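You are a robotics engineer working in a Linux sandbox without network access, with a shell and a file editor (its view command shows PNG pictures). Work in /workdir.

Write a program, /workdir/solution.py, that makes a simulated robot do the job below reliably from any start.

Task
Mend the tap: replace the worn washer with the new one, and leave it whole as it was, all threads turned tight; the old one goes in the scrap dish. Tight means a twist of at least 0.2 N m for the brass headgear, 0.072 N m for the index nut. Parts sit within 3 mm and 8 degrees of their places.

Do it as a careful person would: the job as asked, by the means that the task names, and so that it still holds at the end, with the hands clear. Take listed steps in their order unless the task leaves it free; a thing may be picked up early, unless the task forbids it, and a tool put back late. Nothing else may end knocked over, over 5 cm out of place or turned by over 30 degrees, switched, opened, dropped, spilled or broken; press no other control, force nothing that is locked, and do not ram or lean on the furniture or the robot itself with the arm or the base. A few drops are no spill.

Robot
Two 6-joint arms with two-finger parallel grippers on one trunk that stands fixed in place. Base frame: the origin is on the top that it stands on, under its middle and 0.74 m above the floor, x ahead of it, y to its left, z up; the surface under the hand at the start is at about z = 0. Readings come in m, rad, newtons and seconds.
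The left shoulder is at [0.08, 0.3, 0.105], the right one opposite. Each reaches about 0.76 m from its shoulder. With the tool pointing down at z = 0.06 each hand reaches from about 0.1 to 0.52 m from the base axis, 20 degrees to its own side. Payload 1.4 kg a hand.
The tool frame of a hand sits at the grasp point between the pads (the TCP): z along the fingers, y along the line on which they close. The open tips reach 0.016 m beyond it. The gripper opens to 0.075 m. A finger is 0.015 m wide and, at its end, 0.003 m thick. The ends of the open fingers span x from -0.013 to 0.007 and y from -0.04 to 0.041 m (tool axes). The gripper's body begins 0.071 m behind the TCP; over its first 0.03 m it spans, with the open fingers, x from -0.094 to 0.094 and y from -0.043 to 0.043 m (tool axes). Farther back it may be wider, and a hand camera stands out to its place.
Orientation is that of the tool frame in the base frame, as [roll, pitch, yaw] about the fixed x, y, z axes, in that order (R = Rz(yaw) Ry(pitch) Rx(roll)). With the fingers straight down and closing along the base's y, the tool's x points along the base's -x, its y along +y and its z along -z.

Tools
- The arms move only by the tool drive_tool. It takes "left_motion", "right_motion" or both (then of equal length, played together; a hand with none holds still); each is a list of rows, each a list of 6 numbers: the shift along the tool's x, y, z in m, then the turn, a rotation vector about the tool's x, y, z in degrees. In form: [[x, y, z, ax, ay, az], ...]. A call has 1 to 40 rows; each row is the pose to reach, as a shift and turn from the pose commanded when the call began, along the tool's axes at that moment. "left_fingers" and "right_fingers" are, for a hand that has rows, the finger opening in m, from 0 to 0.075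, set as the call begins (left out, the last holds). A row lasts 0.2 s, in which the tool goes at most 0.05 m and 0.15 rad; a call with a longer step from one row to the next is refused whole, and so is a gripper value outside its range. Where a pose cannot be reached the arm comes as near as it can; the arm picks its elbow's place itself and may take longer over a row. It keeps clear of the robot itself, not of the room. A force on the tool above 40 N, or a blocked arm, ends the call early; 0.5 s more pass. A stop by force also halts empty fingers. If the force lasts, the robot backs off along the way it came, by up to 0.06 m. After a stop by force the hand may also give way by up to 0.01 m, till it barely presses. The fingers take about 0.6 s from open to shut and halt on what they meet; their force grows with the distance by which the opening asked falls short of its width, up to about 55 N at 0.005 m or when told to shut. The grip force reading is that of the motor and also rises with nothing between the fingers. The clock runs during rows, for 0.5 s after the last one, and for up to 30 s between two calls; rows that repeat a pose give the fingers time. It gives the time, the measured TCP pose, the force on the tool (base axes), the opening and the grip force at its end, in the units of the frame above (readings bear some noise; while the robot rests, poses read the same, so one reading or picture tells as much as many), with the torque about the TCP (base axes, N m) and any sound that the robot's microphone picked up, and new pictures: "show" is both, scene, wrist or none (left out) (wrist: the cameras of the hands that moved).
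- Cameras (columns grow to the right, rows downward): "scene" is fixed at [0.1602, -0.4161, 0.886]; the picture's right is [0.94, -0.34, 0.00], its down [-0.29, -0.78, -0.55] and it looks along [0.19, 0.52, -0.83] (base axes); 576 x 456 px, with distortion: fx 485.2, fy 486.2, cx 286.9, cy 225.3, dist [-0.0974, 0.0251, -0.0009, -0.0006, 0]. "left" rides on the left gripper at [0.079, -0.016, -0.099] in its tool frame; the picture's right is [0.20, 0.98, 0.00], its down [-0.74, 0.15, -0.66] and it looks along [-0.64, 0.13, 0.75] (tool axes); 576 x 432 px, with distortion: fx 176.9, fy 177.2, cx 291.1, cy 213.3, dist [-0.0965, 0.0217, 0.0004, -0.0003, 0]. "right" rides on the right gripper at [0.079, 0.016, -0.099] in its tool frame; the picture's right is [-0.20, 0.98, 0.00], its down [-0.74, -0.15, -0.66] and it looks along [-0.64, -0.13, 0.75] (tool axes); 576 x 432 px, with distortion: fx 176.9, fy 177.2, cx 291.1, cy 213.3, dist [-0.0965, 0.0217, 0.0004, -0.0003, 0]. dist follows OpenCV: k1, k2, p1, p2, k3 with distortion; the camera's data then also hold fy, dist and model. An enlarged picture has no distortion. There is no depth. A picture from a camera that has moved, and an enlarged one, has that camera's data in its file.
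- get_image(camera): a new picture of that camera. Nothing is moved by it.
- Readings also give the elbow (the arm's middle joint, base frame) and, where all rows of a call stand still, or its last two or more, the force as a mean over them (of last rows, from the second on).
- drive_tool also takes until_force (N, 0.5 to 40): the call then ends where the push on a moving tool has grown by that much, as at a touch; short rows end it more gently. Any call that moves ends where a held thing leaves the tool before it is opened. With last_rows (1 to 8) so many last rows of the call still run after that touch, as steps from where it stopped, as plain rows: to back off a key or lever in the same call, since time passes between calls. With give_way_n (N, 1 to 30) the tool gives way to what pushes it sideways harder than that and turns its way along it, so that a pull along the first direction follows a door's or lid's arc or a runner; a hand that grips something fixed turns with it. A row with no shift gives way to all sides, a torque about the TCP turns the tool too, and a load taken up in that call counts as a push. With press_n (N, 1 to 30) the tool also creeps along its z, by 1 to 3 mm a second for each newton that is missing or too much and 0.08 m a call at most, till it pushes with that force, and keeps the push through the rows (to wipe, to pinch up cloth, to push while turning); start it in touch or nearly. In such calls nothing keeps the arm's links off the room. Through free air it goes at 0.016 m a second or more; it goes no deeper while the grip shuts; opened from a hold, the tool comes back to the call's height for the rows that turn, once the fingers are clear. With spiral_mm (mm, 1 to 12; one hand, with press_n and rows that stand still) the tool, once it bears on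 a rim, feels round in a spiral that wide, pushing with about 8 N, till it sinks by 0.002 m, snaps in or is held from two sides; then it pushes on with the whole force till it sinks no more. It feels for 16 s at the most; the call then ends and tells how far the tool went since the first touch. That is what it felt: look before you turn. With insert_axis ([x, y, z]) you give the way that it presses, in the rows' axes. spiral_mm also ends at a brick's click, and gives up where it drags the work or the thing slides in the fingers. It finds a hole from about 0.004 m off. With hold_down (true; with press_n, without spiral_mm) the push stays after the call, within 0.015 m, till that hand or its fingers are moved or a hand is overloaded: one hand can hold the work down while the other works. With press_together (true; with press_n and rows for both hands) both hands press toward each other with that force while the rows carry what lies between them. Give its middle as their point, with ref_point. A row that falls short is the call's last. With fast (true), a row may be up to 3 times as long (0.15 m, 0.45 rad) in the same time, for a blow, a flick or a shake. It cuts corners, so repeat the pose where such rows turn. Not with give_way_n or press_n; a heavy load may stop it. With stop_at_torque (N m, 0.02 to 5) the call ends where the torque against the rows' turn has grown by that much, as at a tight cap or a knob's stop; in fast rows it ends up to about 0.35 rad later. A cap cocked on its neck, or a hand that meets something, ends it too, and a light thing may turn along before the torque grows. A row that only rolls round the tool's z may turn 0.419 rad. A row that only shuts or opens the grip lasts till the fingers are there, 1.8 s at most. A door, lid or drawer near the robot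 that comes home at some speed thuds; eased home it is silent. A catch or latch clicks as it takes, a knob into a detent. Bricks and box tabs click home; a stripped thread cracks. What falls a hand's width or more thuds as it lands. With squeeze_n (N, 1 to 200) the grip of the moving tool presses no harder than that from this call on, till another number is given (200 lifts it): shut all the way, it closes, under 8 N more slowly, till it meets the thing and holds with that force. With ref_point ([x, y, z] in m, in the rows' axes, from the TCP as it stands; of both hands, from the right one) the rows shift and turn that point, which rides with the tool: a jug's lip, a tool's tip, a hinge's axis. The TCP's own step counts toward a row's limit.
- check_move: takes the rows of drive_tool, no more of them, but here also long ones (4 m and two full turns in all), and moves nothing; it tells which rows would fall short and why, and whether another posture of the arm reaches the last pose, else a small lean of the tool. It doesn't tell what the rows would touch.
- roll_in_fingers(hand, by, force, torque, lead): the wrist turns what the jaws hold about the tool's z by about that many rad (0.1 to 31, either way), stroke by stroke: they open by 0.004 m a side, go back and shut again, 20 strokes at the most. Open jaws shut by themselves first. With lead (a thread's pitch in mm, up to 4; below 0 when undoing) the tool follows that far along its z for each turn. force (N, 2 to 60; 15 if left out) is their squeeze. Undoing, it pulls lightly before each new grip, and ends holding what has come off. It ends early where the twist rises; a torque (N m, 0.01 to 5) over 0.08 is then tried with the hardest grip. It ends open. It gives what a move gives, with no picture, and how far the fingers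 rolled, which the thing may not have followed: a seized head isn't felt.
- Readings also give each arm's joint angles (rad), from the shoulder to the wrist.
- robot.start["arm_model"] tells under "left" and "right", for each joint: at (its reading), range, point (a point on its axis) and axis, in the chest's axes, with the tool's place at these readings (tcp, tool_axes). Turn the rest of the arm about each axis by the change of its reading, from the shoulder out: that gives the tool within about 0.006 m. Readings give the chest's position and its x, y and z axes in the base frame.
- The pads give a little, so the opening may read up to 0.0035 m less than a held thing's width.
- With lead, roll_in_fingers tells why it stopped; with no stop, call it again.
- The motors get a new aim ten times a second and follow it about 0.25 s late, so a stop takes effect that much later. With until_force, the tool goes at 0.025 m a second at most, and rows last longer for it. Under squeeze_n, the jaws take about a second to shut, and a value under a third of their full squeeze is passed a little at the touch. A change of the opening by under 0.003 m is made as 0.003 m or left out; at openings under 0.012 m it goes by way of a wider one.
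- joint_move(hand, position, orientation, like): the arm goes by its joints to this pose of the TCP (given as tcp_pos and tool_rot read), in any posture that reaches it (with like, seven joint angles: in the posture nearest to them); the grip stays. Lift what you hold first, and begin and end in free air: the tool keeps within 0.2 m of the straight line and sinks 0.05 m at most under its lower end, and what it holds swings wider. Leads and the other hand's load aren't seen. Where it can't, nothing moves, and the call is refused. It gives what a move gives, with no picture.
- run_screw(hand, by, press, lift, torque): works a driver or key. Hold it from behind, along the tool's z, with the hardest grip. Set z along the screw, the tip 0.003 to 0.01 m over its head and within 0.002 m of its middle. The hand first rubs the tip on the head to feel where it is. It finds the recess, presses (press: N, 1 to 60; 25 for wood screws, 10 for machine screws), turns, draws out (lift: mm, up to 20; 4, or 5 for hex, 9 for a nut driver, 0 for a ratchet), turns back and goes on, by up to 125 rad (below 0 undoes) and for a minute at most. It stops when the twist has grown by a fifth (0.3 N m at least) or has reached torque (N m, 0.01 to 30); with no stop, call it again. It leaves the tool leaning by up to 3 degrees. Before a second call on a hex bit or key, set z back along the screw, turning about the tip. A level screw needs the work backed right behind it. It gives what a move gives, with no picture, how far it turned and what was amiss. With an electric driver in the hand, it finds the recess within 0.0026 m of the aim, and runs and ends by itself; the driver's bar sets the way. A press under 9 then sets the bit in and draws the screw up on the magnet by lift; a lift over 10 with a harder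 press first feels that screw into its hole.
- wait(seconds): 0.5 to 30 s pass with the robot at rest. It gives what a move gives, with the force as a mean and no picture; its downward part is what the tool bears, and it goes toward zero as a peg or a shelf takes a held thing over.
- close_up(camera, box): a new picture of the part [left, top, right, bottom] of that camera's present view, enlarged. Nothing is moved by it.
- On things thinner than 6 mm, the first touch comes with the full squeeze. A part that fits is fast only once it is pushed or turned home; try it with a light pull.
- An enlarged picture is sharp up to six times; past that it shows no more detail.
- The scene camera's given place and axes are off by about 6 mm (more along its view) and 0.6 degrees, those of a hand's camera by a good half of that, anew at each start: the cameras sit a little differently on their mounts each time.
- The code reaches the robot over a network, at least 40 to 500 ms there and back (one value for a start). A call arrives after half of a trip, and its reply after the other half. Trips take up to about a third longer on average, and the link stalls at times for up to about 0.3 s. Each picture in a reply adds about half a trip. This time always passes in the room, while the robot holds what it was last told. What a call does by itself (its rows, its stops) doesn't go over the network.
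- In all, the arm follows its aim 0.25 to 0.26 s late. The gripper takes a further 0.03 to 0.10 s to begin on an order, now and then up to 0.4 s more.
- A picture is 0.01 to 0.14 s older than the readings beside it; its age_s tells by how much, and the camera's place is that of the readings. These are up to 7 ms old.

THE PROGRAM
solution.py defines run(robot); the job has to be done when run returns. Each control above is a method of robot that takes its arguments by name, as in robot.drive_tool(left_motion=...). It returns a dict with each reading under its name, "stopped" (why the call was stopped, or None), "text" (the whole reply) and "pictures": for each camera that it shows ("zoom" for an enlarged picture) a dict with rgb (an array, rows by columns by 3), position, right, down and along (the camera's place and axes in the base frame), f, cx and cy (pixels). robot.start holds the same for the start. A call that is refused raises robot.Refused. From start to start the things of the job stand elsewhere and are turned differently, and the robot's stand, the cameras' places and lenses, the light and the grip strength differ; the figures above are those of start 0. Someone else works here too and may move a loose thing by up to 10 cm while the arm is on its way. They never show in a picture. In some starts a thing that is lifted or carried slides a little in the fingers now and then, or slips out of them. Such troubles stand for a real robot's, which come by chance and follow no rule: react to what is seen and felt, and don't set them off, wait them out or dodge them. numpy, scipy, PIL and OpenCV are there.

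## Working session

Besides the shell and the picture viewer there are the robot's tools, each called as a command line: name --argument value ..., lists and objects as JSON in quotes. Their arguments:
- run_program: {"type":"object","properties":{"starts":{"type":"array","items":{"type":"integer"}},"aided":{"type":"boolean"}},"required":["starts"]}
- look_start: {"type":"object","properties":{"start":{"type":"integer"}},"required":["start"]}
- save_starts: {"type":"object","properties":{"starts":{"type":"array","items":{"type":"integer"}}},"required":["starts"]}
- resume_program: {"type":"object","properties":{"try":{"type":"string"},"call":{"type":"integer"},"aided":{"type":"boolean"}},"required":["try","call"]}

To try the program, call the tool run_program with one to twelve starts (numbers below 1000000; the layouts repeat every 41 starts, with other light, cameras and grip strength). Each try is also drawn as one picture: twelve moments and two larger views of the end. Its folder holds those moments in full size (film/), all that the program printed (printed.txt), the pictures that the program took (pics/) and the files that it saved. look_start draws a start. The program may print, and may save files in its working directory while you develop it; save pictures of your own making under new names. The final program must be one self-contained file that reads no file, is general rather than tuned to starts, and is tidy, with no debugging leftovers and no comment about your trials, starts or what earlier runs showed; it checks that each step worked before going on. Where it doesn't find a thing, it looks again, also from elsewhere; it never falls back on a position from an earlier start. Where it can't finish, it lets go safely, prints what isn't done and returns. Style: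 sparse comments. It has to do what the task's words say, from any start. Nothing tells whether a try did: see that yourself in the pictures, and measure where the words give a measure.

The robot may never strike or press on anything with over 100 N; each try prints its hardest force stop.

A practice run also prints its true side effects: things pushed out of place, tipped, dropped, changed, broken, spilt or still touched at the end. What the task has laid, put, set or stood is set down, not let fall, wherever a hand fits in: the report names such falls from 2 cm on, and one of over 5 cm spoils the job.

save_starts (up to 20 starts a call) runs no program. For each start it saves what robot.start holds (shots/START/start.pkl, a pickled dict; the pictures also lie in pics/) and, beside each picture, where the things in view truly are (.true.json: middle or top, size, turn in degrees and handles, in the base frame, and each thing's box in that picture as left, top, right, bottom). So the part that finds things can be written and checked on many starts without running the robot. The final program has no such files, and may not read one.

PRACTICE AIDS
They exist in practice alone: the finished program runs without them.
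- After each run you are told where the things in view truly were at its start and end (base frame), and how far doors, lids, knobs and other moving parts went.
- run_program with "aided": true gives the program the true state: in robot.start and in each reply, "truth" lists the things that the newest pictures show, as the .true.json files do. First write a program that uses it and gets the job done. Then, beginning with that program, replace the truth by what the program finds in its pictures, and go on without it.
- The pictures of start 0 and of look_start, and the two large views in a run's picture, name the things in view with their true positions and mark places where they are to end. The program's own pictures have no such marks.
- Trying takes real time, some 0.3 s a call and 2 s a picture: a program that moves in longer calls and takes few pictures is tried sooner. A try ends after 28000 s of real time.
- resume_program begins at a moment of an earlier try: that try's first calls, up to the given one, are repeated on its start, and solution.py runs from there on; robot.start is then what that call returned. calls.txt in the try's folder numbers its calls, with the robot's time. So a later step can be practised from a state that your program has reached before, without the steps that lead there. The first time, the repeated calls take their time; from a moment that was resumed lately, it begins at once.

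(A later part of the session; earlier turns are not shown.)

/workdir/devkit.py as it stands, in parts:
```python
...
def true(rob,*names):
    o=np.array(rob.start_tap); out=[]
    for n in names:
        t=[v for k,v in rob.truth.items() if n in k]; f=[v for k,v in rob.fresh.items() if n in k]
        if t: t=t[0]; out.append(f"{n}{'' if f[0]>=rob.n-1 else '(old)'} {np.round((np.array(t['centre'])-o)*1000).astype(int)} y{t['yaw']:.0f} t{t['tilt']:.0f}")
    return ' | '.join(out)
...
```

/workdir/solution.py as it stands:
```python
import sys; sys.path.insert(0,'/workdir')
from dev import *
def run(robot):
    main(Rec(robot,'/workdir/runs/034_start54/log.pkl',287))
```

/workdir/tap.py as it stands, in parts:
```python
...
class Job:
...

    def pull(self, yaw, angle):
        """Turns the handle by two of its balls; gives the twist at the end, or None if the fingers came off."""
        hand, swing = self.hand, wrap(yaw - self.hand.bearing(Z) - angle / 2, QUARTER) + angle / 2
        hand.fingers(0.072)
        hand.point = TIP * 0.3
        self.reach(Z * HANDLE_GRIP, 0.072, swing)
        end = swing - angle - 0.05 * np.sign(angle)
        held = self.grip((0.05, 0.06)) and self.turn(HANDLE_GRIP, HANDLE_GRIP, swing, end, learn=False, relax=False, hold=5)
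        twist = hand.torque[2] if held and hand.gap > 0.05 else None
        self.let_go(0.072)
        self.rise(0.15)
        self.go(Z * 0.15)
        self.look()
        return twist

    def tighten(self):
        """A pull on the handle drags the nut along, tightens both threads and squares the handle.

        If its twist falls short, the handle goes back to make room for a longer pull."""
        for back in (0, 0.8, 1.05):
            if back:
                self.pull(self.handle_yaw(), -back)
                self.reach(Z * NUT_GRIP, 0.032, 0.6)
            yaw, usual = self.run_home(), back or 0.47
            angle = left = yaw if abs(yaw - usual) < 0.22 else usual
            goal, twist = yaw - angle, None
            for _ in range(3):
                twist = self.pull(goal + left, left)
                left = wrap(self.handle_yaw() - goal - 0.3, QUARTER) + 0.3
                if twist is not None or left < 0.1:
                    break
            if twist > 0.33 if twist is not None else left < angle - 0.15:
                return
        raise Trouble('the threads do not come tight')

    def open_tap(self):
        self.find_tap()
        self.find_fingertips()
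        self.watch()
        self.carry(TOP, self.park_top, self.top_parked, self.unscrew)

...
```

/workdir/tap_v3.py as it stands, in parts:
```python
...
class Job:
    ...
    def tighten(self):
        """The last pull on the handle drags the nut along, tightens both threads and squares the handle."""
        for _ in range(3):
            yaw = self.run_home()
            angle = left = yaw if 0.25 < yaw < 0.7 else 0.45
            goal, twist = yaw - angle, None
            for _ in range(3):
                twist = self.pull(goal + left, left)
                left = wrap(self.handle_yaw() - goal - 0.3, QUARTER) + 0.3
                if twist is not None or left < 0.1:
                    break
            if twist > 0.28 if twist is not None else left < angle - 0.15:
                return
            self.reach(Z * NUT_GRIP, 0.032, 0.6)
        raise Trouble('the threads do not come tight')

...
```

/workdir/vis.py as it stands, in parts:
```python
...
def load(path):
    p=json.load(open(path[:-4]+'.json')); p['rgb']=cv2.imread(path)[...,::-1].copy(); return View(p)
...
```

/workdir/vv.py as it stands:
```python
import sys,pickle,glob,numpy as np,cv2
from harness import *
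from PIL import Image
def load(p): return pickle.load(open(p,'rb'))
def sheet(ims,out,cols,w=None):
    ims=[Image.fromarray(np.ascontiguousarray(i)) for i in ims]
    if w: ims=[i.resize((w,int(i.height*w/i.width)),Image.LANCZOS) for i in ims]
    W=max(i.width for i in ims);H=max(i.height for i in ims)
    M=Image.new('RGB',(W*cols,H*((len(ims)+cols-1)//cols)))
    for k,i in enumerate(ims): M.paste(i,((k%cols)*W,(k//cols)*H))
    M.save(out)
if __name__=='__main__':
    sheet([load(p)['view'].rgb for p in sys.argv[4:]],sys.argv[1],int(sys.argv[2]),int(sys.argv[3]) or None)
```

```bash
cd /workdir && ls runs/035_start54 runs/034_start54; cat runs/035_start54/printed.txt | tail -30; grep -n "" runs/034_start54/dev.txt | sed -n '1,25p'; sed -n '/== screw_in/,$p' runs/034_start54/dev.txt
```

```text
runs/034_start54:
calls.txt
dev.txt
film
film.png
log.pkl
pics
printed.txt
solution.py

runs/035_start54:
calls.txt
dev.txt
film
film.png
log.pkl
pics
printed.txt
solution.py
1:10 == find_tap None t 0
2:15 == find_fingertips None t 24
3:18 == watch None t 32
4:20 look p [ -1.4  -0.2 165. ] yaw -20 tilt 14.4 side 0.7 gap 75.0 Tz -0.02
5:22 look p [ -0.    2.4 156.2] yaw -71 tilt 17.8 side 2.6 gap 31.8 Tz 0.02
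6:27 reach [  0.    0.  135.8] p [ -0.7   0.  135.4] yaw -71 tilt 14.4 side -1.3 gap 31.8 Tz -0.03
7:28 grip True p [  1.6   0.8 135.6] yaw -71 tilt 14.4 side -0.8 gap 18.9 Tz 0.03 54.7
8:29 turn p [  2.9   2.3 136.1] yaw 29 tilt 15.7 side 0.1 gap 18.9 Tz -0.03
9:32 grip True p [  1.2   0.9 135.5] yaw -71 tilt 14.8 side 0.4 gap 18.9 Tz 0.05 55.2
10:33 turn p [  1.8   1.8 136.1] yaw 29 tilt 15.4 side 0.1 gap 18.9 Tz -0.05
11:36 grip True p [  1.5   0.5 136.3] yaw -71 tilt 14.9 side 0.3 gap 18.5 Tz 0.00 54.6
12:37 turn p [  2.3   2.2 137. ] yaw 29 tilt 15.6 side -0.0 gap 18.5 Tz -0.03
13:40 grip True p [  1.5   0.9 136.7] yaw -71 tilt 14.9 side 0.2 gap 18.9 Tz 0.02 54.6
14:41 turn p [  2.2   1.9 137.4] yaw 29 tilt 15.3 side -0.0 gap 18.7 Tz -0.03
15:44 grip True p [  1.1   0.9 138.4] yaw -71 tilt 15.1 side 0.4 gap 18.9 Tz 0.00 54.9
16:45 turn p [  1.4   1.3 138.8] yaw 29 tilt 15.6 side 0.2 gap 18.9 Tz -0.03
17:48 grip True p [  1.1   0.1 138.5] yaw -71 tilt 14.9 side 0.2 gap 18.9 Tz -0.02 54.7
18:49 turn p [  2.3   1.8 139. ] yaw 29 tilt 15.5 side -0.0 gap 18.9 Tz -0.06
19:52 grip True p [  1.9  -0.7 139. ] yaw -71 tilt 15.1 side 0.6 gap 18.5 Tz 0.05 55.3
20:53 turn p [  3.6   2.7 139.4] yaw 29 tilt 16.1 side 0.1 gap 18.5 Tz 0.01
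21:59 grip True p [  1.5   0.7 140.2] yaw -71 tilt 15.2 side 0.6 gap 18.5 Tz -0.02 54.8
22:60 turn p [  2.5   2.  140.9] yaw 29 tilt 15.8 side 0.1 gap 18.5 Tz -0.07
23:63 grip True p [  1.2   0.4 140.7] yaw -71 tilt 14.8 side 0.2 gap 18.9 Tz 0.01 55.0
24:64 turn p [  2.2   2.  141.4] yaw 29 tilt 15.8 side 0.1 gap 18.9 Tz -0.07
25:68 grip True p [  1.7   0.6 141. ] yaw -71 tilt 14.9 side 0.5 gap 18.9 Tz 0.02 54.9
252 == screw_in True t 0
253 top (array([ 1.2, -0.1, 59. ]), 44) [24. 16.] headgear [  0   0 101] y134 t0 | handle [ -1  -1 122] y135 t0 | nut [  0   0 140] y135 t0
254 grip True p [  0.2  -0.8 135.6] yaw 13 tilt 15.1 side -0.2 gap 18.9 Tz -0.01 54.2
255 turn p [ -0.6  -0.5 135.3] yaw -55 tilt 15.1 side -0.1 gap 18.9 Tz 0.10
258 top (array([ 0.7, -0.6, 59. ]), 64) [24. 12.] headgear [  0   0 101] y65 t0 | handle [ -1   0 121] y66 t0 | nut [  0   0 139] y66 t0
259 grip True p [  0.6  -0.7 136. ] yaw 14 tilt 15.1 side -0.3 gap 18.9 Tz 0.00 55.1
260 turn p [ -0.8  -0.9 135.3] yaw -55 tilt 15.2 side -0.2 gap 18.9 Tz 0.08
263 top (array([ 0.4, -0.7, 59. ]), 87) [25. 14.] headgear [  0   0 100] y-4 t0 | handle [  0   0 121] y-3 t0 | nut [  0   0 139] y-3 t0
264 grip True p [ -0.1  -0.7 136.3] yaw 13 tilt 15.1 side -0.2 gap 18.9 Tz -0.03 54.5
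265 turn p [  0.2  -2.  135.8] yaw -55 tilt 15.3 side -0.1 gap 18.5 Tz 0.14
268 top (array([ 0.5, -1. , 59. ]), 36) [23. 15.] headgear [  0   0 100] y-55 t0 | handle [  0   0 121] y-54 t0 | nut [  0   0 139] y-58 t0
269 grip True p [  0.   -0.7 136. ] yaw 14 tilt 14.9 side -0.3 gap 18.5 Tz 0.07 54.9
270 turn p [  0.5  -2.3 135.9] yaw -54 tilt 15.3 side -0.3 gap 18.9 Tz 0.37
273 top (array([ 0.2, -0.5, 59. ]), 32) [23. 16.] headgear [  0   0 100] y-58 t0 | handle [  0   0 121] y-58 t0 | nut [  0   0 139] y-74 t0
273 == run_home 0.5497787143782138 t 0
276 look p [ -1.9   1.4 140.6] yaw 32 tilt 17.4 side -3.0 gap 71.7 Tz -0.02
280 reach [  0.   0. 121.] p [  0.2   0.6 120.7] yaw 32 tilt 14.8 side 0.6 gap 71.7 Tz 0.00
281 grip True p [  0.4   0.7 120.5] yaw 32 tilt 14.8 side 0.5 gap 55.8 Tz -0.01 54.8
282 turn p [ -0.1   0.3 120.5] yaw -1 tilt 15.2 side -0.1 gap 55.8 Tz 0.28
286 look p [ -0.8  -1.4 148.6] yaw -21 tilt 16.3 side -0.3 gap 71.7 Tz 0.02
286 pull 32 32 0.28 headgear [  0   0 100] y-60 t0 | handle [  0   0 121] y-91 t0 | nut [  0   0 139] y-105 t0
287 top (array([-1.9, -0.1, 59. ]), 88) [24. 15.] headgear [  0   0 100] y-60 t0 | handle [  0   0 121] y-91 t0 | nut [  0   0 139] y-105 t0
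289 look p [ -3.4   2.6 153.5] yaw 13 tilt 17.5 side -1.8 gap 31.8 Tz -0.03
293 reach [  0.    0.  135.8] p [ -0.1  -0.3 135.6] yaw 13 tilt 14.6 side 0.3 gap 31.8 Tz 0.02
294 top (array([ 0. ,  1.1, 59. ]), 88) [24. 17.] headgear [  0   0 100] y-60 t0 | handle [  0   0 121] y-91 t0 | nut [  0   0 139] y-105 t0
295 grip True p [ -0.4   1.5 135.6] yaw 13 tilt 14.5 side 0.6 gap 18.9 Tz -0.01 55.0
296 turn p [  0.1  -0.4 135.3] yaw -54 tilt 15.0 side -0.2 gap 18.9 Tz 0.26
299 top (array([-0.1,  0.8, 59. ]), 88) [24. 16.] headgear [  0   0 100] y-60 t0 | handle [  0   0 121] y-91 t0 | nut [  0   0 139] y-105 t0
299 == run_home 1.5446163880149817 t 0
302 look p [ -0.7  -1.2 140. ] yaw -2 tilt 19.1 side -1.2 gap 72.4 Tz -0.03
305 reach [  0.   0. 121.] p [  0.5  -0.3 120.4] yaw -1 tilt 14.8 side 0.5 gap 72.4 Tz -0.02
306 grip True p [  0.3   0.  120.4] yaw -1 tilt 14.8 side 0.5 gap 55.9 Tz -0.01 54.8
307 turn p [ -1.9  -0.1 120.6] yaw -28 tilt 14.5 side -0.5 gap 55.8 Tz 0.41
311 look p [  1.7  -0.4 148.3] yaw -21 tilt 15.7 side -0.0 gap 71.7 Tz -0.04
311 pull 88 26 0.41 headgear [  0   0 100] y-62 t0 | handle [  0  -1 121] y-115 t0 | nut [  0   0 139] y-127 t0
312 top (array([-2.2, -0.3, 59. ]), 64) [21. 16.] headgear [  0   0 100] y-62 t0 | handle [  0  -1 121] y-115 t0 | nut [  0   0 139] y-127 t0
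312 == tighten None t 0
316 == stand_back None t 625
316 END headgear [  0   0 100] y-62 t0 | handle [  0  -1 121] y-115 t0 | nut [  0   0 139] y-127 t0 | new [-1  0 65] y-89 t0 | worn [ -2 175  33] y-57 t0 | seal [ 0  0 69] y-92 t0 | dish [  0 175  20] y-90 t0
```

```bash
cd /workdir && ls runs | awk -F_ '{print $1}' | uniq -c | tr '\n' ' '; for f in dev1 dev2 dev3 dev4 dev5 dev6; do echo "--- $f"; wc -l $f.py; head -50 $f.py | cut -c1-200; done | head -220
```

```text
      1 002       1 003       1 004       1 005       1 006       1 007       4 008       1 009       3 010       1 011       1 012       1 013       1 014       1 015       1 016       1 017       1 018       1 019       4 020       1 021       1 022       1 023       1 024       1 025       6 026       1 027      12 028       1 029       2 030       2 031       2 032       4 033      12 034       1 035 --- dev1
16 dev1.py
from devkit import *
from tap import *
trace(Job,'look',lambda J,v,arm,*a: say(J.robot,'look',arm.side,v.support,state(arm)))
trace(Job,'gauge_top',lambda J,r: say(J.robot,'gauge',state(J.hand),'point',J.hand.point*1000,f'lean {np.degrees(J.lean):.1f}','cam',J.sight.c*1000,true(J.robot,'headgear','seal','worn')))
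trace(Job,'reach',lambda J,r,P,*a,**k: say(J.robot,'reach',P*1000,state(J.hand)))
trace(Job,'let_go',lambda J,r,*a,**k: say(J.robot,'let go',state(J.hand)))
trace(Job,'grip_nut',lambda J,r,*a,**k: say(J.robot,'grip',state(J.hand)))
for n in ['find_tap','find_fingertips','watch','unscrew','lift_top','park_top','scrap_worn','fetch_new']:
    trace(Job,n,lambda J,r,n=n: say(J.robot,'==',n,state(J.hand)))
def thing(J,name,z):
    t=J.robot.truth[name]; P=np.r_[(np.array(t['centre'])-J.robot.start_tap)[:2],z]; J.hand.picture(P+Z*.015,72); return P
Job.find_dish=lambda J: thing(J,'scrap dish',.013)
Job.find_washer=lambda J: thing(J,'new washer',.009)
def main(rob):
    tap_of(rob); J=Job(rob)
    J.find_tap(); say(rob,'origin',(J.hand.origin-rob.start_tap)*1000); J.find_fingertips(); J.watch(); J.unscrew(); J.lift_top(); J.park_top(); J.scrap_worn(); J.fetch_new()
--- dev2
11 dev2.py
from dev1 import *
import dev1
trace(Job,'gauge_washer',lambda J,r: say(J.robot,'gauge',f'{r:.2f}',state(J.hand),'point',J.hand.point*1000,f'lean {np.degrees(J.lean):.1f}',true(J.robot,'new','seal')))
trace(Job,'sink',lambda J,r,z: say(J.robot,'sink',z,r,state(J.hand)))
trace(Job,'find_top',lambda J,r,P: say(J.robot,'top',r[0]*1000,r[1],true(J.robot,'headgear')))
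trace(Job,'turn',lambda J,r,*a,**k: k and say(J.robot,'turn',state(J.hand),J.hand.reply['left_grasp_force']))
trace(Job,'profile',lambda J,r,*a,**k: say(J.robot,'   ring',None if r.ring() is None else r.ring()*1000,true(J.robot,'headgear','handle','nut','new')))
def main(rob):
    tap_of(rob); J=Job(rob)
    J.find_tap(); say(rob,'origin',(J.hand.origin-rob.start_tap)*1000); J.find_fingertips(); J.watch(); J.unscrew(); J.lift_top(); J.park_top(); J.scrap_worn(); J.fetch_new()
    J.seat_washer(); J.fetch_top(); J.seat_top(); J.screw_in()
--- dev3
21 dev3.py
from dev2 import *
class Go(Exception): pass
def main(rob):
    tap_of(rob); J=Job(rob); L=J.hand
    def hook(*a,**k):
        if rob.n>=249: raise Go
    f=Job.grip_nut
    def g(s,q): hook(); f(s,q)
    Job.grip_nut=g
    try:
        J.find_tap(); J.find_fingertips(); J.watch(); J.unscrew(); J.lift_top(); J.park_top(); J.scrap_worn(); J.fetch_new()
        J.seat_washer(); J.fetch_top(); J.seat_top(); J.screw_in()
    except Go: pass
    Job.grip_nut=f
    z=.1362
    def stroke(sq,th):
        J.grip_nut(sq); J.turn(z,z,SWING,-SWING,learn=False,stop_at_torque=th); say(rob,'squeeze',sq,'stop',th,L.reply['stopped'])
        a=np.arctan2(-L.pose()[1][0,1],L.pose()[1][1,1])-L.bearing(Z)
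        L.fingers(.03); J.profile(); J.turn(z,z,a,SWING); L.trim(Z*z,.001,.001)
    stroke(39,.1); stroke(39,.1); stroke(39,.15); stroke(39,.2); stroke(39,.25); stroke(200,.25); stroke(200,.3)
    J.turn(z,z,SWING,0); J.go([0,0,.165],left_fingers=.07); J.look(L); L.picture(Z*.125)
--- dev4
25 dev4.py
from dev3 import *
import dev3
JJ=[]
trace(Job,'find_tap',lambda J,r: JJ.append(J))
def main(rob):
    dev3.main(rob); J=JJ[0]; L=J.hand
    P,s=J.find_top(Z*.059); say(rob,'yaw',np.degrees(J.yaw),max(J.scores))
    a=(J.yaw-L.bearing(Z)+np.radians(35))%(np.pi/2)-np.radians(35); say(rob,'swing',np.degrees(a))
    L.move(Z*.16,J.upright(Z,a),left_fingers=.072); L.point=TIP*.3
    J.reach(Z*.121,.072,swing=a)
    for sq,n in [(39,7),(200,8)]:
        L.fingers(0,squeeze_n=sq); say(rob,'grip',state(L),L.reply['left_grasp_force'])
        for k in range(n):
            b=a-np.radians(12); path=[]; q=L.q
            for u in np.linspace(a,b,4)[1:]: q=L.joints(Z*.121,J.upright(Z,u),q); path.append(q)
            lead=np.where(path[-1]-path[0]>0,L.lag[0],L.lag[1])
            L.send([q+lead for q in path]+[path[-1]+lead]*4); a=b
            say(rob,f'step {np.degrees(a):.0f}',state(L),L.reply['left_grasp_force'],'roll lag',round((L.aim-L.q)[5]*1000),L.reply.get('sound'))
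            J.profile()
            if L.gap<.045 or a<-1.0: break
        if L.gap<.045: break
        L.fingers(.072)
        if a<-.6:
            L.move(Z*.165,J.upright(Z,a)); a+=np.pi/2; L.move(Z*.165,J.upright(Z,a)); J.reach(Z*.121,.072,swing=a)
    L.fingers(.072)
--- dev5
26 dev5.py
import dev
from dev import *
def pull_up(self,yaw):
    hand=self.hand
    angle = yaw if 0.25 < yaw < 1.05 else 0.5
    swing = (yaw - hand.bearing(Z) + 0.5) % QUARTER - 0.5
    hand.fingers(0.072)
    hand.point = TIP * 0.3
    self.reach(Z * 0.121, 0.072, swing)
    self.grip('handle', (0.05, 0.06))
    self.turn(0.121, 0.121, swing, swing - angle - 0.05, learn=False, relax=False, hold=5)
    a=swing-angle
    for rnd in range(5):
        hand.fingers(0.072); self.rise(0.145,a); 
        self.robot.get_image(camera='right')
        S(self,true(self.robot,'headgear','handle','nut'))
        a=(a+0.2)%QUARTER-0.2+ (QUARTER if (a+0.2)%QUARTER-0.2<0.3 else 0)
        self.go(Z*0.145,a)
        self.reach(Z * 0.121, 0.072, a)
        self.grip('handle', (0.05, 0.06))
        for k in range(3):
            self.turn(0.121,0.121,a-0.05*(k>0),a-QUARTER/3-0.05,learn=False,relax=False,hold=5); a-=QUARTER/3
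            self.robot.get_image(camera='right')
            S(self,true(self.robot,'headgear','handle','nut'))
    hand.fingers(0.072)
Job.pull_up=pull_up
--- dev6
35 dev6.py
import dev
from dev import *
def tilt(rob,n): return [v for k,v in rob.truth.items() if n in k][0]
def views(J,P):
    for d in [(0,0),(-0.04,-0.06),(-0.05,0.06)]:
        J.go([P[0]+d[0],P[1]+d[1],OVER_ALL]); J.look(J.hand); J.hand.picture(P); S(J,'views')
def fetch_new(J):
    rob=J.robot; hand=J.hand; grip=Z*STEM_GRIP
    J.stand_back()
    def spot(view): return next((P for P in map(J.find_washer, brass_spots(view)[:4]) if P is not None), None)
    def close(P):
        P = J.find_washer(P - grip)
        return None if P is None else P + grip
    for h in (0.015,0.025,0.04,0.06,0.09,0.12,0.12):
        P = J.search([(0, -0.1), (-0.08, -0.17), (0, 0.1)], spot, 'new washer') + grip
        swing, J.lean = J.stance(P, 0.026)
        J.go(P * [1, 1, 0] + Z * 0.14, swing); J.go(P + Z * 0.04, swing)
        J.reach(P, 0.026, swing, close); J.grip('new washer', STEM_WIDTH, 25)
        J.go([0,-0.15,0.0395+h] if h>0.02 else P+Z*h)
        J.let_go(0.03); J.rise(OVER_ALL); hand.picture()
        S(J,'DROP',h,state(hand),true(rob,'new'))
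        if tilt(rob,'new')['tilt']>20: break
    views(J,np.array(tilt(rob,'new')['centre'])-rob.start_tap)
    grip = Z * (NUT_GRIP - FOOT['z'])
    for h in (0.02,0.03,0.045,0.06,0.075,0.075):
        J.go(J.stand*[1,1,0]+Z*OVER_ALL); J.go(J.stand + grip + Z * 0.035, left_fingers=0.034); J.look(hand)
        P, yaw = J.find_top(J.stand); J.stand=P
        J.reach(P + grip, 0.034); J.grip('top', NUT_WIDTH)
        J.go(STAND+grip+Z*h)
        J.let_go(0.034); J.rise(0.2); hand.picture()
        S(J,'DROP',h,state(hand),true(rob,'headgear','nut'))
        if tilt(rob,'nut')['tilt']>20: break
    views(J,np.array(tilt(rob,'handle')['centre'])-rob.start_tap)
    raise Trouble('done')
Job.fetch_new=fetch_new
```

```bash
cd /workdir && cat start0/pics/000_scene.json | head -c 1500; echo; ls shots | head; python - <<'E'
import json,glob
f=glob.glob('shots/*/pics/*scene*.true.json')[0]
print(f); d=json.load(open(f))
for t in d if isinstance(d,list) else d.get('things',d): print(t)
E
```

```text
{"position": [0.1602, -0.4161, 0.886], "right": [0.9394, -0.3428, 0.0], "down": [-0.2857, -0.7827, -0.553], "along": [0.1896, 0.5195, -0.8332], "f": 485.2, "cx": 286.9, "cy": 225.3, "fy": 486.2, "dist": [-0.0974, 0.0251, -0.0009, -0.0006, 0], "model": "radial", "age_s": 0.102}
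0
1
10
11
12
13
14
15
16
17
shots/3/pics/000_scene.true.json
{'name': 'new washer', 'centre': [0.365, 0.022, 0.029], 'size': [0.019, 0.019, 0.04], 'yaw': -56.0, 'tilt': 0, 'foot_top_z': [0.009, 0.049], 'box': [320, 330, 331, 347]}
{'name': 'brass headgear', 'centre': [0.375, 0.15, 0.1], 'size': [0.034, 0.032, 0.082], 'yaw': -90.0, 'tilt': 0, 'foot_top_z': [0.059, 0.141]}
{'name': 'chrome shroud', 'centre': [0.375, 0.15, 0.086], 'size': [0.045, 0.044, 0.037], 'yaw': -90.0, 'tilt': 0, 'foot_top_z': [0.068, 0.105], 'box': [290, 253, 315, 279]}
{'name': 'cross handle', 'centre': [0.375, 0.15, 0.121], 'size': [0.057, 0.057, 0.012], 'yaw': -90.0, 'tilt': 0, 'foot_top_z': [0.115, 0.127], 'box': [288, 239, 318, 264]}
{'name': 'marker ring', 'centre': [0.375, 0.15, 0.129], 'size': [0.022, 0.021, 0.005], 'yaw': -90.0, 'tilt': 0, 'foot_top_z': [0.127, 0.132], 'box': [297, 248, 309, 253]}
{'name': 'index nut', 'centre': [0.375, 0.15, 0.139], 'size': [0.02, 0.02, 0.014], 'yaw': -90.0, 'tilt': 0, 'foot_top_z': [0.132, 0.146], 'box': [297, 238, 309, 252]}
{'name': 'tap scrap', 'top': [0.375, 0.325, 0.013], 'size': [0.094, 0.084], 'yaw': -90.0}
{'name': 'red shorts', 'centre': [0.412, -0.245, 0.033], 'corners': [[0.466, -0.145, 0.002], [0.322, -0.183, 0.046], [0.352, -0.358, 0.024], [0.531, -0.312, 0.011]], 'top_z': 0.122, 'own_corners': [[0.363, -0.234, 0.001], [0.369, -0.352, 0.001], [0.478, -0.364, 0.004], [0.504, -0.216, 0.003]], 'lies_open': 0.18, 'neck': [0.433, -0.321, 0.001], 'box': [361, 392, 471, 462]}
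{'name': 'scrap dish', 'centre': [0.375, 0.325, 0.02], 'size': [0.1, 0.09, 0.022], 'yaw': -90.0, 'tilt': 0, 'foot_top_z': [0.009, 0.031], 'box': [240, 201, 295, 247]}
{'name': 'spare tap body', 'centre': [0.358, 0.15, 0.039], 'size': [0.15, 0.154, 0.06], 'yaw': -90.0, 'tilt': 0, 'foot_top_z': [0.009, 0.069], 'box': [255, 250, 346, 328]}
{'name': 'tap mending board', 'centre': [0.345, 0.15, 0.005], 'size': [0.5, 0.27, 0.009], 'yaw': -90.0, 'tilt': 0, 'foot_top_z': [0.0, 0.009], 'box': [183, 195, 416, 438]}
{'name': 'tap leaflet', 'centre': [0.671, 0.204, 0.133], 'size': [0.42, 0.193, 0.265], 'yaw': -84.0, 'tilt': 0, 'foot_top_z': [0.0, 0.265], 'box': [332, 69, 546, 318]}
{'name': 'teal t-shirt', 'centre': [0.419, 0.575, 0.035], 'corners': [[0.457, 0.66, 0.01], [0.31, 0.643, 0.004], [0.391, 0.475, 0.006], [0.521, 0.512, 0.007]], 'top_z': 0.128, 'own_corners': [[0.338, 0.58, 0.002], [0.414, 0.598, 0.001], [0.435, 0.477, 0.001], [0.358, 0.648, 0.003]], 'lies_open': 0.17, 'neck': [0.511, 0.522, 0.002], 'box': [194, 112, 289, 183]}
{'name': 'tea towel', 'centre': [0.722, -0.211, 0.191], 'corners': [[0.858, -0.201, 0.112], [0.594, -0.198, 0.311], [0.59, -0.226, 0.157], [0.839, -0.224, 0.31]], 'top_z': 0.316, 'own_corners': [[0.856, -0.2, 0.088], [0.611, -0.2, 0.066], [0.593, -0.222, 0.082], [0.833, -0.216, 0.065]], 'lies_open': 0.1, 'box': [553, 290, 584, 360]}
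```

```bash
cd /workdir && grep -l "dev5\|dev4\|dev3" runs/*/solution.py; for r in $(grep -l "dev5\|dev4" runs/*/solution.py); do d=$(dirname $r); echo "=== $d"; (cat $d/dev.txt 2>/dev/null || cat $d/printed.txt) | tail -48 | cut -c1-190; done
```

```text
runs/024_start0/solution.py
runs/025_start0/solution.py
runs/027_start5/solution.py
=== runs/025_start0
315 top [-0.4  0.7 59. ] 0.23936789 headgear [  0   0 100] y66 t0
315 yaw 64.5 0.16564322
315 swing 6.088495243163449
318 look left 246 p [ -1.9  -0.6 140.3] yaw -24 tilt 18.0 side -0.5 gap 69.9 Tz -0.03
331 reach [  0.   0. 121.] p [ -0.4  -0.9 121.3] yaw -1 tilt 13.0 side -4.9 gap 69.9 Tz -0.04
332 grip p [  1.7   4.6 121.1] yaw 1 tilt 13.6 side -3.5 gap 38.3 Tz 0.03 37.0
333 step -6 p [  5.6   2.1 121.9] yaw -31 tilt 15.9 side -1.6 gap 37.7 Tz 0.56 33.5 roll lag -115 None
334    ring None headgear [  0   0 100] y62 t0 | handle [  0   0 121] y33 t0 | nut [  0   0 139] y10 t0 | new(old) [ 0 -1 65] y-28 t0
=== runs/027_start5
309 turn p [  0.2  -7.  120.7] yaw -32 tilt 15.7 side -1.9 gap 38.9 Tz 0.02
310 headgear [  0   0 100] y-62 t0 | handle [  0   0 121] y-98 t0 | nut [  0   0 139] y-124 t0
311 turn p [ -2.    2.6 126.6] yaw -60 tilt 14.9 side -0.5 gap 23.3 Tz 0.47
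312 headgear [  0   0 100] y-62 t0 | handle [  0   0 121] y-104 t0 | nut [  0   0 139] y-130 t0
313 turn p [ -1.5   2.8 126.1] yaw -88 tilt 15.2 side -0.2 gap 23.3 Tz 0.68
314 headgear [  0   0 100] y-66 t0 | handle [  0   0 121] y-133 t0 | nut [  0   0 139] y-158 t0
315   ## left hand out of reach, approached as far as the arm can: row 1 (row 1: the arm can't take that pose from this posture; short by 0.0 m and 0.07 rad)
318 headgear [  0   0 100] y-66 t0 | handle [  0   0 121] y-134 t0 | nut [  0   0 139] y-159 t0
321 look p [ -0.8   0.7 140.2] yaw -0 tilt 18.4 side -1.1 gap 71.8 Tz -0.01
323 reach [  0.   0. 121.] p [ -0.   -0.8 121.2] yaw -0 tilt 15.1 side -0.0 gap 71.8 Tz 0.02
324 grip None p [ -3.    1.3 121.7] yaw 0 tilt 14.6 side 0.3 gap 27.0 Tz 0.06 50.2
325 turn p [ -3.6   1.7 123.3] yaw -27 tilt 14.3 side -1.1 gap 25.9 Tz 0.89
326 headgear [  0   1 100] y-73 t0 | handle [  0   1 121] y-162 t0 | nut [  0   1 139] y173 t0
327 turn p [ -2.5   3.7 126.3] yaw -57 tilt 15.0 side -1.0 gap 23.7 Tz 1.00
328 headgear [  0   3 100] y-88 t0 | handle [  0   3 121] y169 t0 | nut [  0   3 139] y145 t0
329 turn p [ -2.3   5.4 126.8] yaw -88 tilt 15.0 side -0.9 gap 23.3 Tz 0.62
330 headgear [  0   4 100] y-111 t0 | handle [ -1   4 121] y137 t0 | nut [  0   4 139] y113 t0
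333 headgear [  0   4 100] y-111 t0 | handle [ -1   4 121] y137 t0 | nut [  0   4 139] y113 t0
336 look p [ -1.6   1.1 140.2] yaw -0 tilt 18.3 side -1.1 gap 72.2 Tz 0.00
341 reach [  0.   0. 121.] p [ -0.2  -0.2 120.5] yaw -0 tilt 15.0 side 0.1 gap 72.2 Tz 0.02
342 grip None p [ -4.4   3.6 120.9] yaw 1 tilt 14.1 side 0.6 gap 27.8 Tz 0.08 49.5
343 turn p [ -3.3   6.1 120.9] yaw -29 tilt 13.8 side -0.0 gap 27.4 Tz 0.54
344 headgear [  1   6 100] y-134 t0 | handle [  1   6 121] y107 t0 | nut [  1   6 139] y83 t0
345 turn p [  0.7  -2.7 122.8] yaw -59 tilt 16.4 side -1.3 gap 25.9 Tz 0.53
346 headgear [  4  -4 100] y-157 t0 | handle [  4  -4 121] y76 t0 | nut [  4  -4 138] y53 t0
347 turn p [ -2.7  12.1 124.2] yaw -88 tilt 13.4 side -0.9 gap 24.8 Tz 0.64
348 headgear [  0  11 100] y-177 t0 | handle [  0  11 121] y47 t0 | nut [  0  11 138] y25 t0
351 headgear [  0  11 100] y-177 t0 | handle [  0  11 121] y47 t0 | nut [  0  11 139] y24 t0
354 look p [ -0.2   2.2 136.5] yaw 0 tilt 17.7 side -1.1 gap 72.2 Tz -0.01
359 reach [  0.   0. 121.] p [  0.3   0.3 120.4] yaw -0 tilt 15.0 side -0.2 gap 72.2 Tz -0.02
360 grip None p [ -4.7  10.3 121.2] yaw 1 tilt 13.9 side 1.7 gap 27.4 Tz 0.06 49.6
361 turn p [ -6.1  25.5 122.9] yaw -27 tilt 11.7 side 3.9 gap 25.9 Tz 0.69
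362 headgear [ -2  25 100] y162 t0 | handle [ -2  26 121] y18 t0 | nut [ -2  25 138] y-4 t0
363 turn p [ 15.4  25.1 124.6] yaw -58 tilt 12.5 side 5.4 gap 24.8 Tz 0.49
364 headgear [ 20  25 100] y139 t0 | handle [ 20  25 121] y-12 t1 | nut [ 20  25 138] y-34 t0
365 turn p [ 28.7  16.6 124.8] yaw -89 tilt 12.7 side 6.1 gap 24.4 Tz 0.58
366 headgear [ 34  15 100] y119 t0 | handle [ 34  15 121] y-43 t1 | nut [ 34  15 138] y-63 t0
369 headgear [ 34  15 100] y119 t0 | handle [ 34  15 121] y-44 t0 | nut [ 34  15 139] y-64 t0
372 look p [  0.   -3.2 137.1] yaw 1 tilt 17.6 side -0.2 gap 71.8 Tz -0.01
381 reach [  0.   0. 121.] p [  0.   -0.2 120.6] yaw 1 tilt 14.5 side 0.9 gap 71.8 Tz 0.01
382 grip None p [ -2.8   3.5 120.4] yaw 1 tilt 13.8 side 1.8 gap 0.0 Tz 0.06 35.2
383 turn p [ -2.3   0.7 119.7] yaw -33 tilt 14.2 side -0.1 gap 0.0 Tz 0.05
384 headgear [ 34  15 100] y119 t0 | handle [ 34  15 121] y-44 t0 | nut [ 34  15 139] y-64 t0
385 turn p [  0.2  -0.3 119.6] yaw -63 tilt 15.0 side -0.1 gap 0.0 Tz 0.04
386 headgear [ 34  15 100] y119 t0 | handle [ 34  15 121] y-44 t0 | nut [ 34  15 139] y-64 t0
387 turn p [  0.3  -0.8 119.9] yaw -93 tilt 15.0 side -0.4 gap 0.0 Tz 0.02
388 headgear [ 34  15 100] y119 t0 | handle [ 34  15 121] y-44 t0 | nut [ 34  15 139] y-64 t0
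392 END headgear [ 34  15 100] y119 t0 | handle [ 34  15 121] y-43 t0 | nut [ 34  15 139] y-64 t0 | new [34 15 65] y-79 t0 | worn [ -1 173  33] y-60 t0 | seal(old) [ 0  0 69] y-91 t0 | dish 
```

```bash
cd /workdir && python - <<'E'
import re
s=open('tap.py').read(); v3=open('tap_v3.py').read()
a=s.index('    def pull(self'); b=s.index('    def open_tap')
a3=v3.index('    def pull(self'); b3=v3.index('    def open_tap')
new=v3[a3:b3].replace('twist > 0.28','twist > 0.33')
open('tap.py','w').write(s[:a]+new+s[b:])
E
cat t4.py t5.py collect.py dev7.py mk.sh build.py; ls views
```

```text
import sys; sys.path.insert(0,'/workdir')
from devkit import *
from tap import *
from vv import sheet
def get(run,*ns):
    V=pickle.load(open(f'views/{run}.pkl','rb')); return [v for n in ns for v in V if v['n']==n]
if __name__=='__main__':
    L=get('033_start42',91,92,101,104)+get('033_start43',143,144,147,148)+get('033_start45',105,106,121,122)
    sheet([v['view'].rgb for v in L],'pics/sheet.png',4,460)
from t4 import *
def draw(v,shape,im=None,c=(255,0,255)):
    im=v.rgb.copy() if im is None else im
    for uv in v.px(shape[0]): cv2.circle(im,(int(uv[0]*16),int(uv[1]*16)),18,c,-1,cv2.LINE_AA,4)
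    return im
def true_top(T):
    a,b=T['brass headgear'][0],T['index nut'][0]; up=unit(b-a); return b-up*0.080,up
if __name__=='__main__':
    ims=[]
    for d in get('033_start42',92,101,104)+get('033_start46',*range(206,224)):
        v=d['view']; P,up=true_top(d['truth'])
        if d['kind']=='look':
            uv=v.px(P+up*0.0705); I=balanced(v,0.6); print(d['n'],'look',uv,[np.round(s) for s in spots(v,is_blue,P)[:3]]); ims.append(draw(v,top_shape(v.c,P,up))); continue
        e=Edges(v); uv=v.px(P+up*0.0705)
        print(d['n'],'true',P*1000,up*100,e.place(top_shape,P,up,0.008)[1],e.place(crown_shape,P,up,0.008)[1])
        for shape in (top_shape,crown_shape):
            res=sorted([(*e.place(shape,Q,u,0.008),u) for Q,u in lying_poses(TOP,v,uv)],key=lambda r:-r[1])[:4]
            print('  ',shape.__name__,[(round(float(s),3),int(np.degrees(np.arctan2(u[1],u[0]))),int(u[2]*100),round(e.share(is_blue,Q,u,*TOP.mark),1)) for Q,s,u in res],'true dir',np.degrees(np.arctan2(up[1],up[0])))
        Q,s=e.place(crown_shape,P,up,0.008)
        ims.append(draw(v,top_shape(v.c,Q,up)))
    sheet(ims[:6],'pics/sheet.png',3,576)
"""collect.py MODULE RUN... : replays and stores the hand's views (bench frame) with the truth in views/RUN.pkl"""
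import sys,os,importlib; sys.path.insert(0,'/workdir')
from rp import *
import tap,base
mod=importlib.import_module(sys.argv[1]); import dev
os.makedirs('views',exist_ok=True)
V=[]
def keep(J,v,kind):
    rob=J.robot; T={k:(np.array(t['centre'])-rob.start_tap,t['yaw'],t['tilt']) for k,t in rob.truth.items() if 'centre' in t and 'tilt' in t}
    V.append(dict(n=rob.n,kind=kind,view=v,truth=T))
trace(tap.Job,'look',lambda J,v,*a: keep(J,v,'look'))
trace(base.Arm,'picture',lambda A,v,*a: a and keep(dev.JOB[-1],v,'zoom'))
run=sys.argv[2]
replay(run,mod.main)
pickle.dump(V,open(f'views/{run}.pkl','wb')); print(run,len(V))
"""Deliberate drops: the fingers open and shut again after the held part has been carried a given way."""
import dev, json, fcntl, os
from dev import *
PLAN=[]; WAY=[0.0]; STOP=['top_seated']
def plan(rob):
    if rob.old:
        p=json.load(open(os.path.dirname(rob.path)+'/plan.json'))
    else:
        with open('/workdir/scen.txt','r+') as f:
            fcntl.flock(f,fcntl.LOCK_EX); L=f.read().split('\n'); f.seek(0); f.truncate(); f.write('\n'.join(L[1:]))
        p=json.loads(L[0])
    if rob.r is not None: json.dump(p,open('plan.json','w'))
    PLAN[:]=p; print('plan',p)
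STEP=['']
for n in ['open_tap','remove_washer','fit_washer','close_tap']:
    def wrap_step(n=n,f=getattr(Job,n)):
        def g(J): STEP[0]=n; return f(J)
        setattr(Job,n,g)
    wrap_step()
trace(Job,'hold',lambda J,r,*a: WAY.__setitem__(0,0.0))
_send=Arm.send
def send(arm,aims,**o):
    if arm.held and PLAN and PLAN[0][0]==STEP[0]:
        last=arm.aim
        for k,q in enumerate(aims):
            WAY[0]+=np.linalg.norm(arm.fk(q)[0]-arm.fk(last)[0]); last=q
            if WAY[0]>PLAN[0][1]:
                PLAN.pop(0); held=arm.held
                _send(arm,list(aims[:k+1])+[q]*2); arm.held=None
                S(JOB[-1],'!! DROP',held.name,state(arm))
                arm.fingers(arm.gap+0.012,3); arm.fingers(0); arm.held=held
                S(JOB[-1],'!! DROPPED',state(arm),true(arm.robot,KEY[held.name],*(['nut'] if held is TOP else [])))
                return _send(arm,[q])
    return _send(arm,aims,**o)
Arm.send=send
def screw_in(J): raise Trouble('the test is over')
def main(rob):
    plan(rob)
    if STOP: Job.screw_in=screw_in
    dev.main(rob)
#!/bin/bash
# mk.sh module [run call]
if [ -z "$2" ]; then a=""; else a=",'/workdir/runs/$2/log.pkl',$3"; fi
cat > /workdir/solution.py <<EOF
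import sys; sys.path.insert(0,'/workdir')
from $1 import *
def run(robot):
    main(Rec(robot$a))
EOF
"""Joins base.py and tap.py into the one file solution.py, without the lines that serve the logging."""
import re
b, t = open('/workdir/base.py').read(), open('/workdir/tap.py').read()
t = t.replace('from base import *\n\n', '')
s = b + '\n' + t
s = re.sub(r'^ +self\.(scores|best) = .*\n', '', s, flags=re.M)
s = re.sub(r'\n+(?=(def|class) )', '\n\n\n', s)
open('/workdir/solution.py', 'w').write(s)
033_start42.pkl
033_start43.pkl
033_start45.pkl
033_start46.pkl
```

```bash
cd /workdir && for r in 42 43 45 46; do echo "== $r"; cat runs/033_start$r/plan.json; echo; sed -n '/DROP/,$p' runs/033_start$r/dev.txt | cut -c1-200 | head -32; done; python t4.py
```

```text
== 42
[["open_tap", 0.11], ["fit_washer", 0.2]]
84 !! DROP top of the tap p [11.4 21.3 92.2] yaw -12 tilt 15.0 side 0.2 gap 18.5 Tz 0.02
85   ## heard: thud
86 !! DROPPED p [17.1 20.2 96.2] yaw -11 tilt 16.2 side 0.1 gap 0.0 Tz 0.05 headgear [85 67 29] y33 t83 | nut [ 68 102  34] y33 t83
87 !! LOST top of the tap p [17.2 20.2 96.3] yaw -11 tilt 16.2 side 0.1 gap 0.0 Tz 0.01
88 == top_parked False t 204
89 nut None headgear [85 67 29] y33 t83 | handle [76 86 31] y33 t83 | nut [ 68 102  34] y33 t83
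91 look p [ 15.1  18.2 160.3] yaw -11 tilt 15.0 side 0.0 gap 33.9 Tz 0.02
93 spot top of the tap None [] headgear [85 67 29] y33 t83
95 == stand_back None t 216
97 look p [  -5.7 -107.8  165. ] yaw -31 tilt 17.6 side -0.5 gap 33.9 Tz -0.04
98 spot top of the tap None [] headgear [85 67 29] y33 t83
100 look p [  8.  111.6 174.1] yaw 4 tilt 15.3 side 1.0 gap 33.9 Tz 0.04
103 look p [ 96.9  30.7 160.3] yaw 26 tilt 20.0 side -4.1 gap 33.9 Tz -0.02
104 confirm top of the tap None [12.] headgear [85 67 29] y33 t83
104 spot top of the tap None [12.] headgear [85 67 29] y33 t83
104 == stand_back None t 0
106 look p [ -85.2 -182.2  175.2] yaw -47 tilt 18.5 side -0.1 gap 33.9 Tz 0.01
106 spot top of the tap None [12.] headgear [85 67 29] y33 t83
108 look p [-53.2 192.  167.4] yaw 21 tilt 15.7 side -0.0 gap 33.9 Tz -0.01
109 spot top of the tap None [12.] headgear [85 67 29] y33 t83
109 == stand_back None t 0
111 look p [  36.3 -191.7  158.7] yaw -40 tilt 24.4 side -0.7 gap 33.9 Tz -0.05
111 spot top of the tap None [12.] headgear [85 67 29] y33 t83
111 == stand_back None t 0
113 look p [-89.1  21.9 197. ] yaw -17 tilt 18.7 side 0.8 gap 33.9 Tz 0.01
113 spot top of the tap None [12.] headgear [85 67 29] y33 t83
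115 look p [ 70.3  -2.4 157.3] yaw -12 tilt 18.4 side -0.4 gap 33.9 Tz 0.01
117 spot top of the tap None [12.] headgear [85 67 29] y33 t83
119 == stand_back None t 251
119 END headgear [85 67 29] y33 t83 | handle [76 86 31] y33 t83 | nut [ 68 102  34] y33 t83 | new [  88 -149   29] y140 t0 | worn [ 0  0 65] y-89 t0 | seal [-1 -1 69] y-90 t0 | dish [  0 175  20] y-90
== 43
[["fit_washer", 0.14], ["close_tap", 0.17]]
136 !! DROP new washer p [  67.7 -204.3  124.1] yaw -38 tilt 21.2 side 0.1 gap 6.7 Tz 0.00
137   ## heard: thud
138 !! DROPPED p [  67.5 -204.5  124.2] yaw -38 tilt 21.2 side 0.1 gap 0.0 Tz -0.04 new [ 102 -276    7] y-168 t100
139 !! LOST new washer p [  67.5 -204.5  124.1] yaw -38 tilt 21.2 side 0.1 gap 0.0 Tz -0.01
140 == washer_seated False t 297
141 == stand_back None t 299
143 look p [  48.4 -201.4  163. ] yaw -38 tilt 21.3 side -0.1 gap 25.9 Tz 0.04
145 spot new washer None [25.] new [ 102 -276    7] y-168 t100
145 == stand_back None t 0
147 look p [  4.5 -99.1 172.2] yaw -31 tilt 16.6 side 0.8 gap 25.9 Tz -0.01
148 == stand_back None t 0
== 45
[["remove_washer", 0.14], ["fit_washer", 0.06], ["close_tap", 0.02]]
97 !! DROP worn washer p [  0.5  53.4 120.8] yaw -26 tilt 14.5 side 0.1 gap 6.7 Tz -0.05
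98   ## heard: thud
99 !! DROPPED p [  1.6  53.2 120.7] yaw -26 tilt 14.7 side 0.1 gap 0.0 Tz -0.08 worn [-105   55   16] y-95 t100
100 !! LOST worn washer p [  1.6  53.2 120.7] yaw -26 tilt 14.7 side 0.1 gap 0.0 Tz -0.01
102 look p [  0.1  50.  150.3] yaw -26 tilt 14.7 side -0.0 gap 25.9 Tz -0.03
102 == worn_scrapped False t 0
105 look p [  0.2  51.8 167.4] yaw -26 tilt 15.4 side 0.1 gap 25.9 Tz 0.01
110 spot worn washer None [41.] worn [-105   55   16] y-95 t100
112 == stand_back None t 260
114 look p [  11.3 -102.9  171.2] yaw -45 tilt 17.5 side 0.1 gap 25.9 Tz -0.03
119 spot worn washer None [41.] worn(old) [-105   55   16] y-95 t100
121 look p [ -5.6  95.8 160.6] yaw -19 tilt 15.2 side -0.0 gap 25.9 Tz 0.00
126 spot worn washer None [41.] worn [-105   55   16] y-95 t100
126 == stand_back None t 0
128 look p [ -70.5 -164.9  174.8] yaw -59 tilt 18.6 side 0.5 gap 25.9 Tz 0.02
133 spot worn washer None [41.] worn(old) [-105   55   16] y-95 t100
135 look p [-63.5 177.7 160.8] yaw -4 tilt 15.8 side -0.5 gap 25.9 Tz 0.01
140 spot worn washer None [41.] worn [-105   55   16] y-95 t100
140 == stand_back None t 0
== 46
[["remove_washer", 0.02], ["fit_washer", 0.012], ["close_tap", 0.06]]
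100 !! DROP worn washer p [ 0.6 -0.  55.3] yaw -19 tilt 15.3 side -0.0 gap 6.6 Tz -0.08
102 !! DROPPED p [ 0.7 -0.3 58.2] yaw -19 tilt 15.5 side 0.0 gap 0.0 Tz -0.07 worn [ 0 -1 65] y-90 t0
103 !! LOST worn washer p [ 0.7 -0.4 58.3] yaw -19 tilt 15.5 side 0.0 gap 0.0 Tz -0.08
106 look p [  1.2  -0.8 130.2] yaw -19 tilt 15.5 side -0.1 gap 26.0 Tz 0.02
106 == worn_scrapped False t 0
107 stem worn washer 0.08499999999999999 True [ 32.4 100.    0.3  -0.1  -1.2]
107 stem worn washer 0.10099999999999999 False [ 0.8  0.  -1.   0.4  1.7]
107 seated worn washer True worn [ 0 -1 65] y-90 t0
110 look p [ 1.1 -0.8 93.2] yaw -19 tilt 18.3 side -0.1 gap 22.0 Tz 0.02
115 reach [ 0.   0.  75.5] p [-0.4 -0.3 74.9] yaw -19 tilt 15.0 side -0.1 gap 22.0 Tz -0.03
116 grip True p [-0.1 -0.  75.2] yaw -19 tilt 15.1 side -0.1 gap 6.8 Tz -0.02 25.7
118 gauge True [39.] p [-0.6  0.1 84.4] yaw -19 tilt 14.9 side -0.1 gap 6.8 Tz -0.02 point [ 7.5  0.  45.1] lean 14.2 worn [ -1   0 105] y-90 t0
118 == draw_worn None t 0
118 == fetch None t 0
121 look p [ -6.9  95.6 121.9] yaw -1 tilt 14.1 side -0.2 gap 6.8 Tz 0.01
121 stance [ -0.3 173.8  13. ] 0.0
124 look p [ -1.4 173.8  49.2] yaw 12 tilt 14.0 side -0.2 gap 6.8 Tz 0.01
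127 set down [ -1.2 174.3  13. ] p [ -1.6 174.2  42.7] yaw 12 tilt 13.7 side -0.2 gap 25.9 Tz -0.02
127 == scrap_worn None t 266
129 look p [  0.2 174.  129.6] yaw 12 tilt 13.8 side -0.2 gap 25.9 Tz 0.03
130 spot worn washer [  1.1 174.8   9. ] up [  0.   0. 100.] [39.] worn [ -2 174  33] y-60 t0
130 == worn_scrapped True t 0
133 == stand_back None t 280
135 look p [  7.9 -94.9 165.1] yaw -33 tilt 14.7 side 0.0 gap 25.9 Tz 0.05
136 spot new washer [  18.8 -161.3    9. ] up [  0.   0. 100.] [39.] new [  17 -161   29] y69 t0
136 stance [  18.8 -161.3   39.5] 0.0
136 == stand_back None t 0
140 look p [  22.4 -161.8   56.1] yaw -39 tilt 17.2 side 0.1 gap 25.9 Tz 0.00
141 confirm new washer [  18.8 -161.1    9. ] up [  0.   0. 100.] [33.] new [  17 -161   29] y69 t0
153 reach [  18.8 -161.1   39.5] p [  18.9 -161.5   39.9] yaw -39 tilt 14.9 side -0.0 gap 25.9 Tz 0.05
154 grip True p [  19.  -161.6   40. ] yaw -39 tilt 14.9 side -0.1 gap 6.6 Tz -0.02 40.9
155 !! DROP new washer p [  19.  -162.3   13.2] yaw -39 tilt 15.4 side -0.1 gap 6.6 Tz 0.01
```

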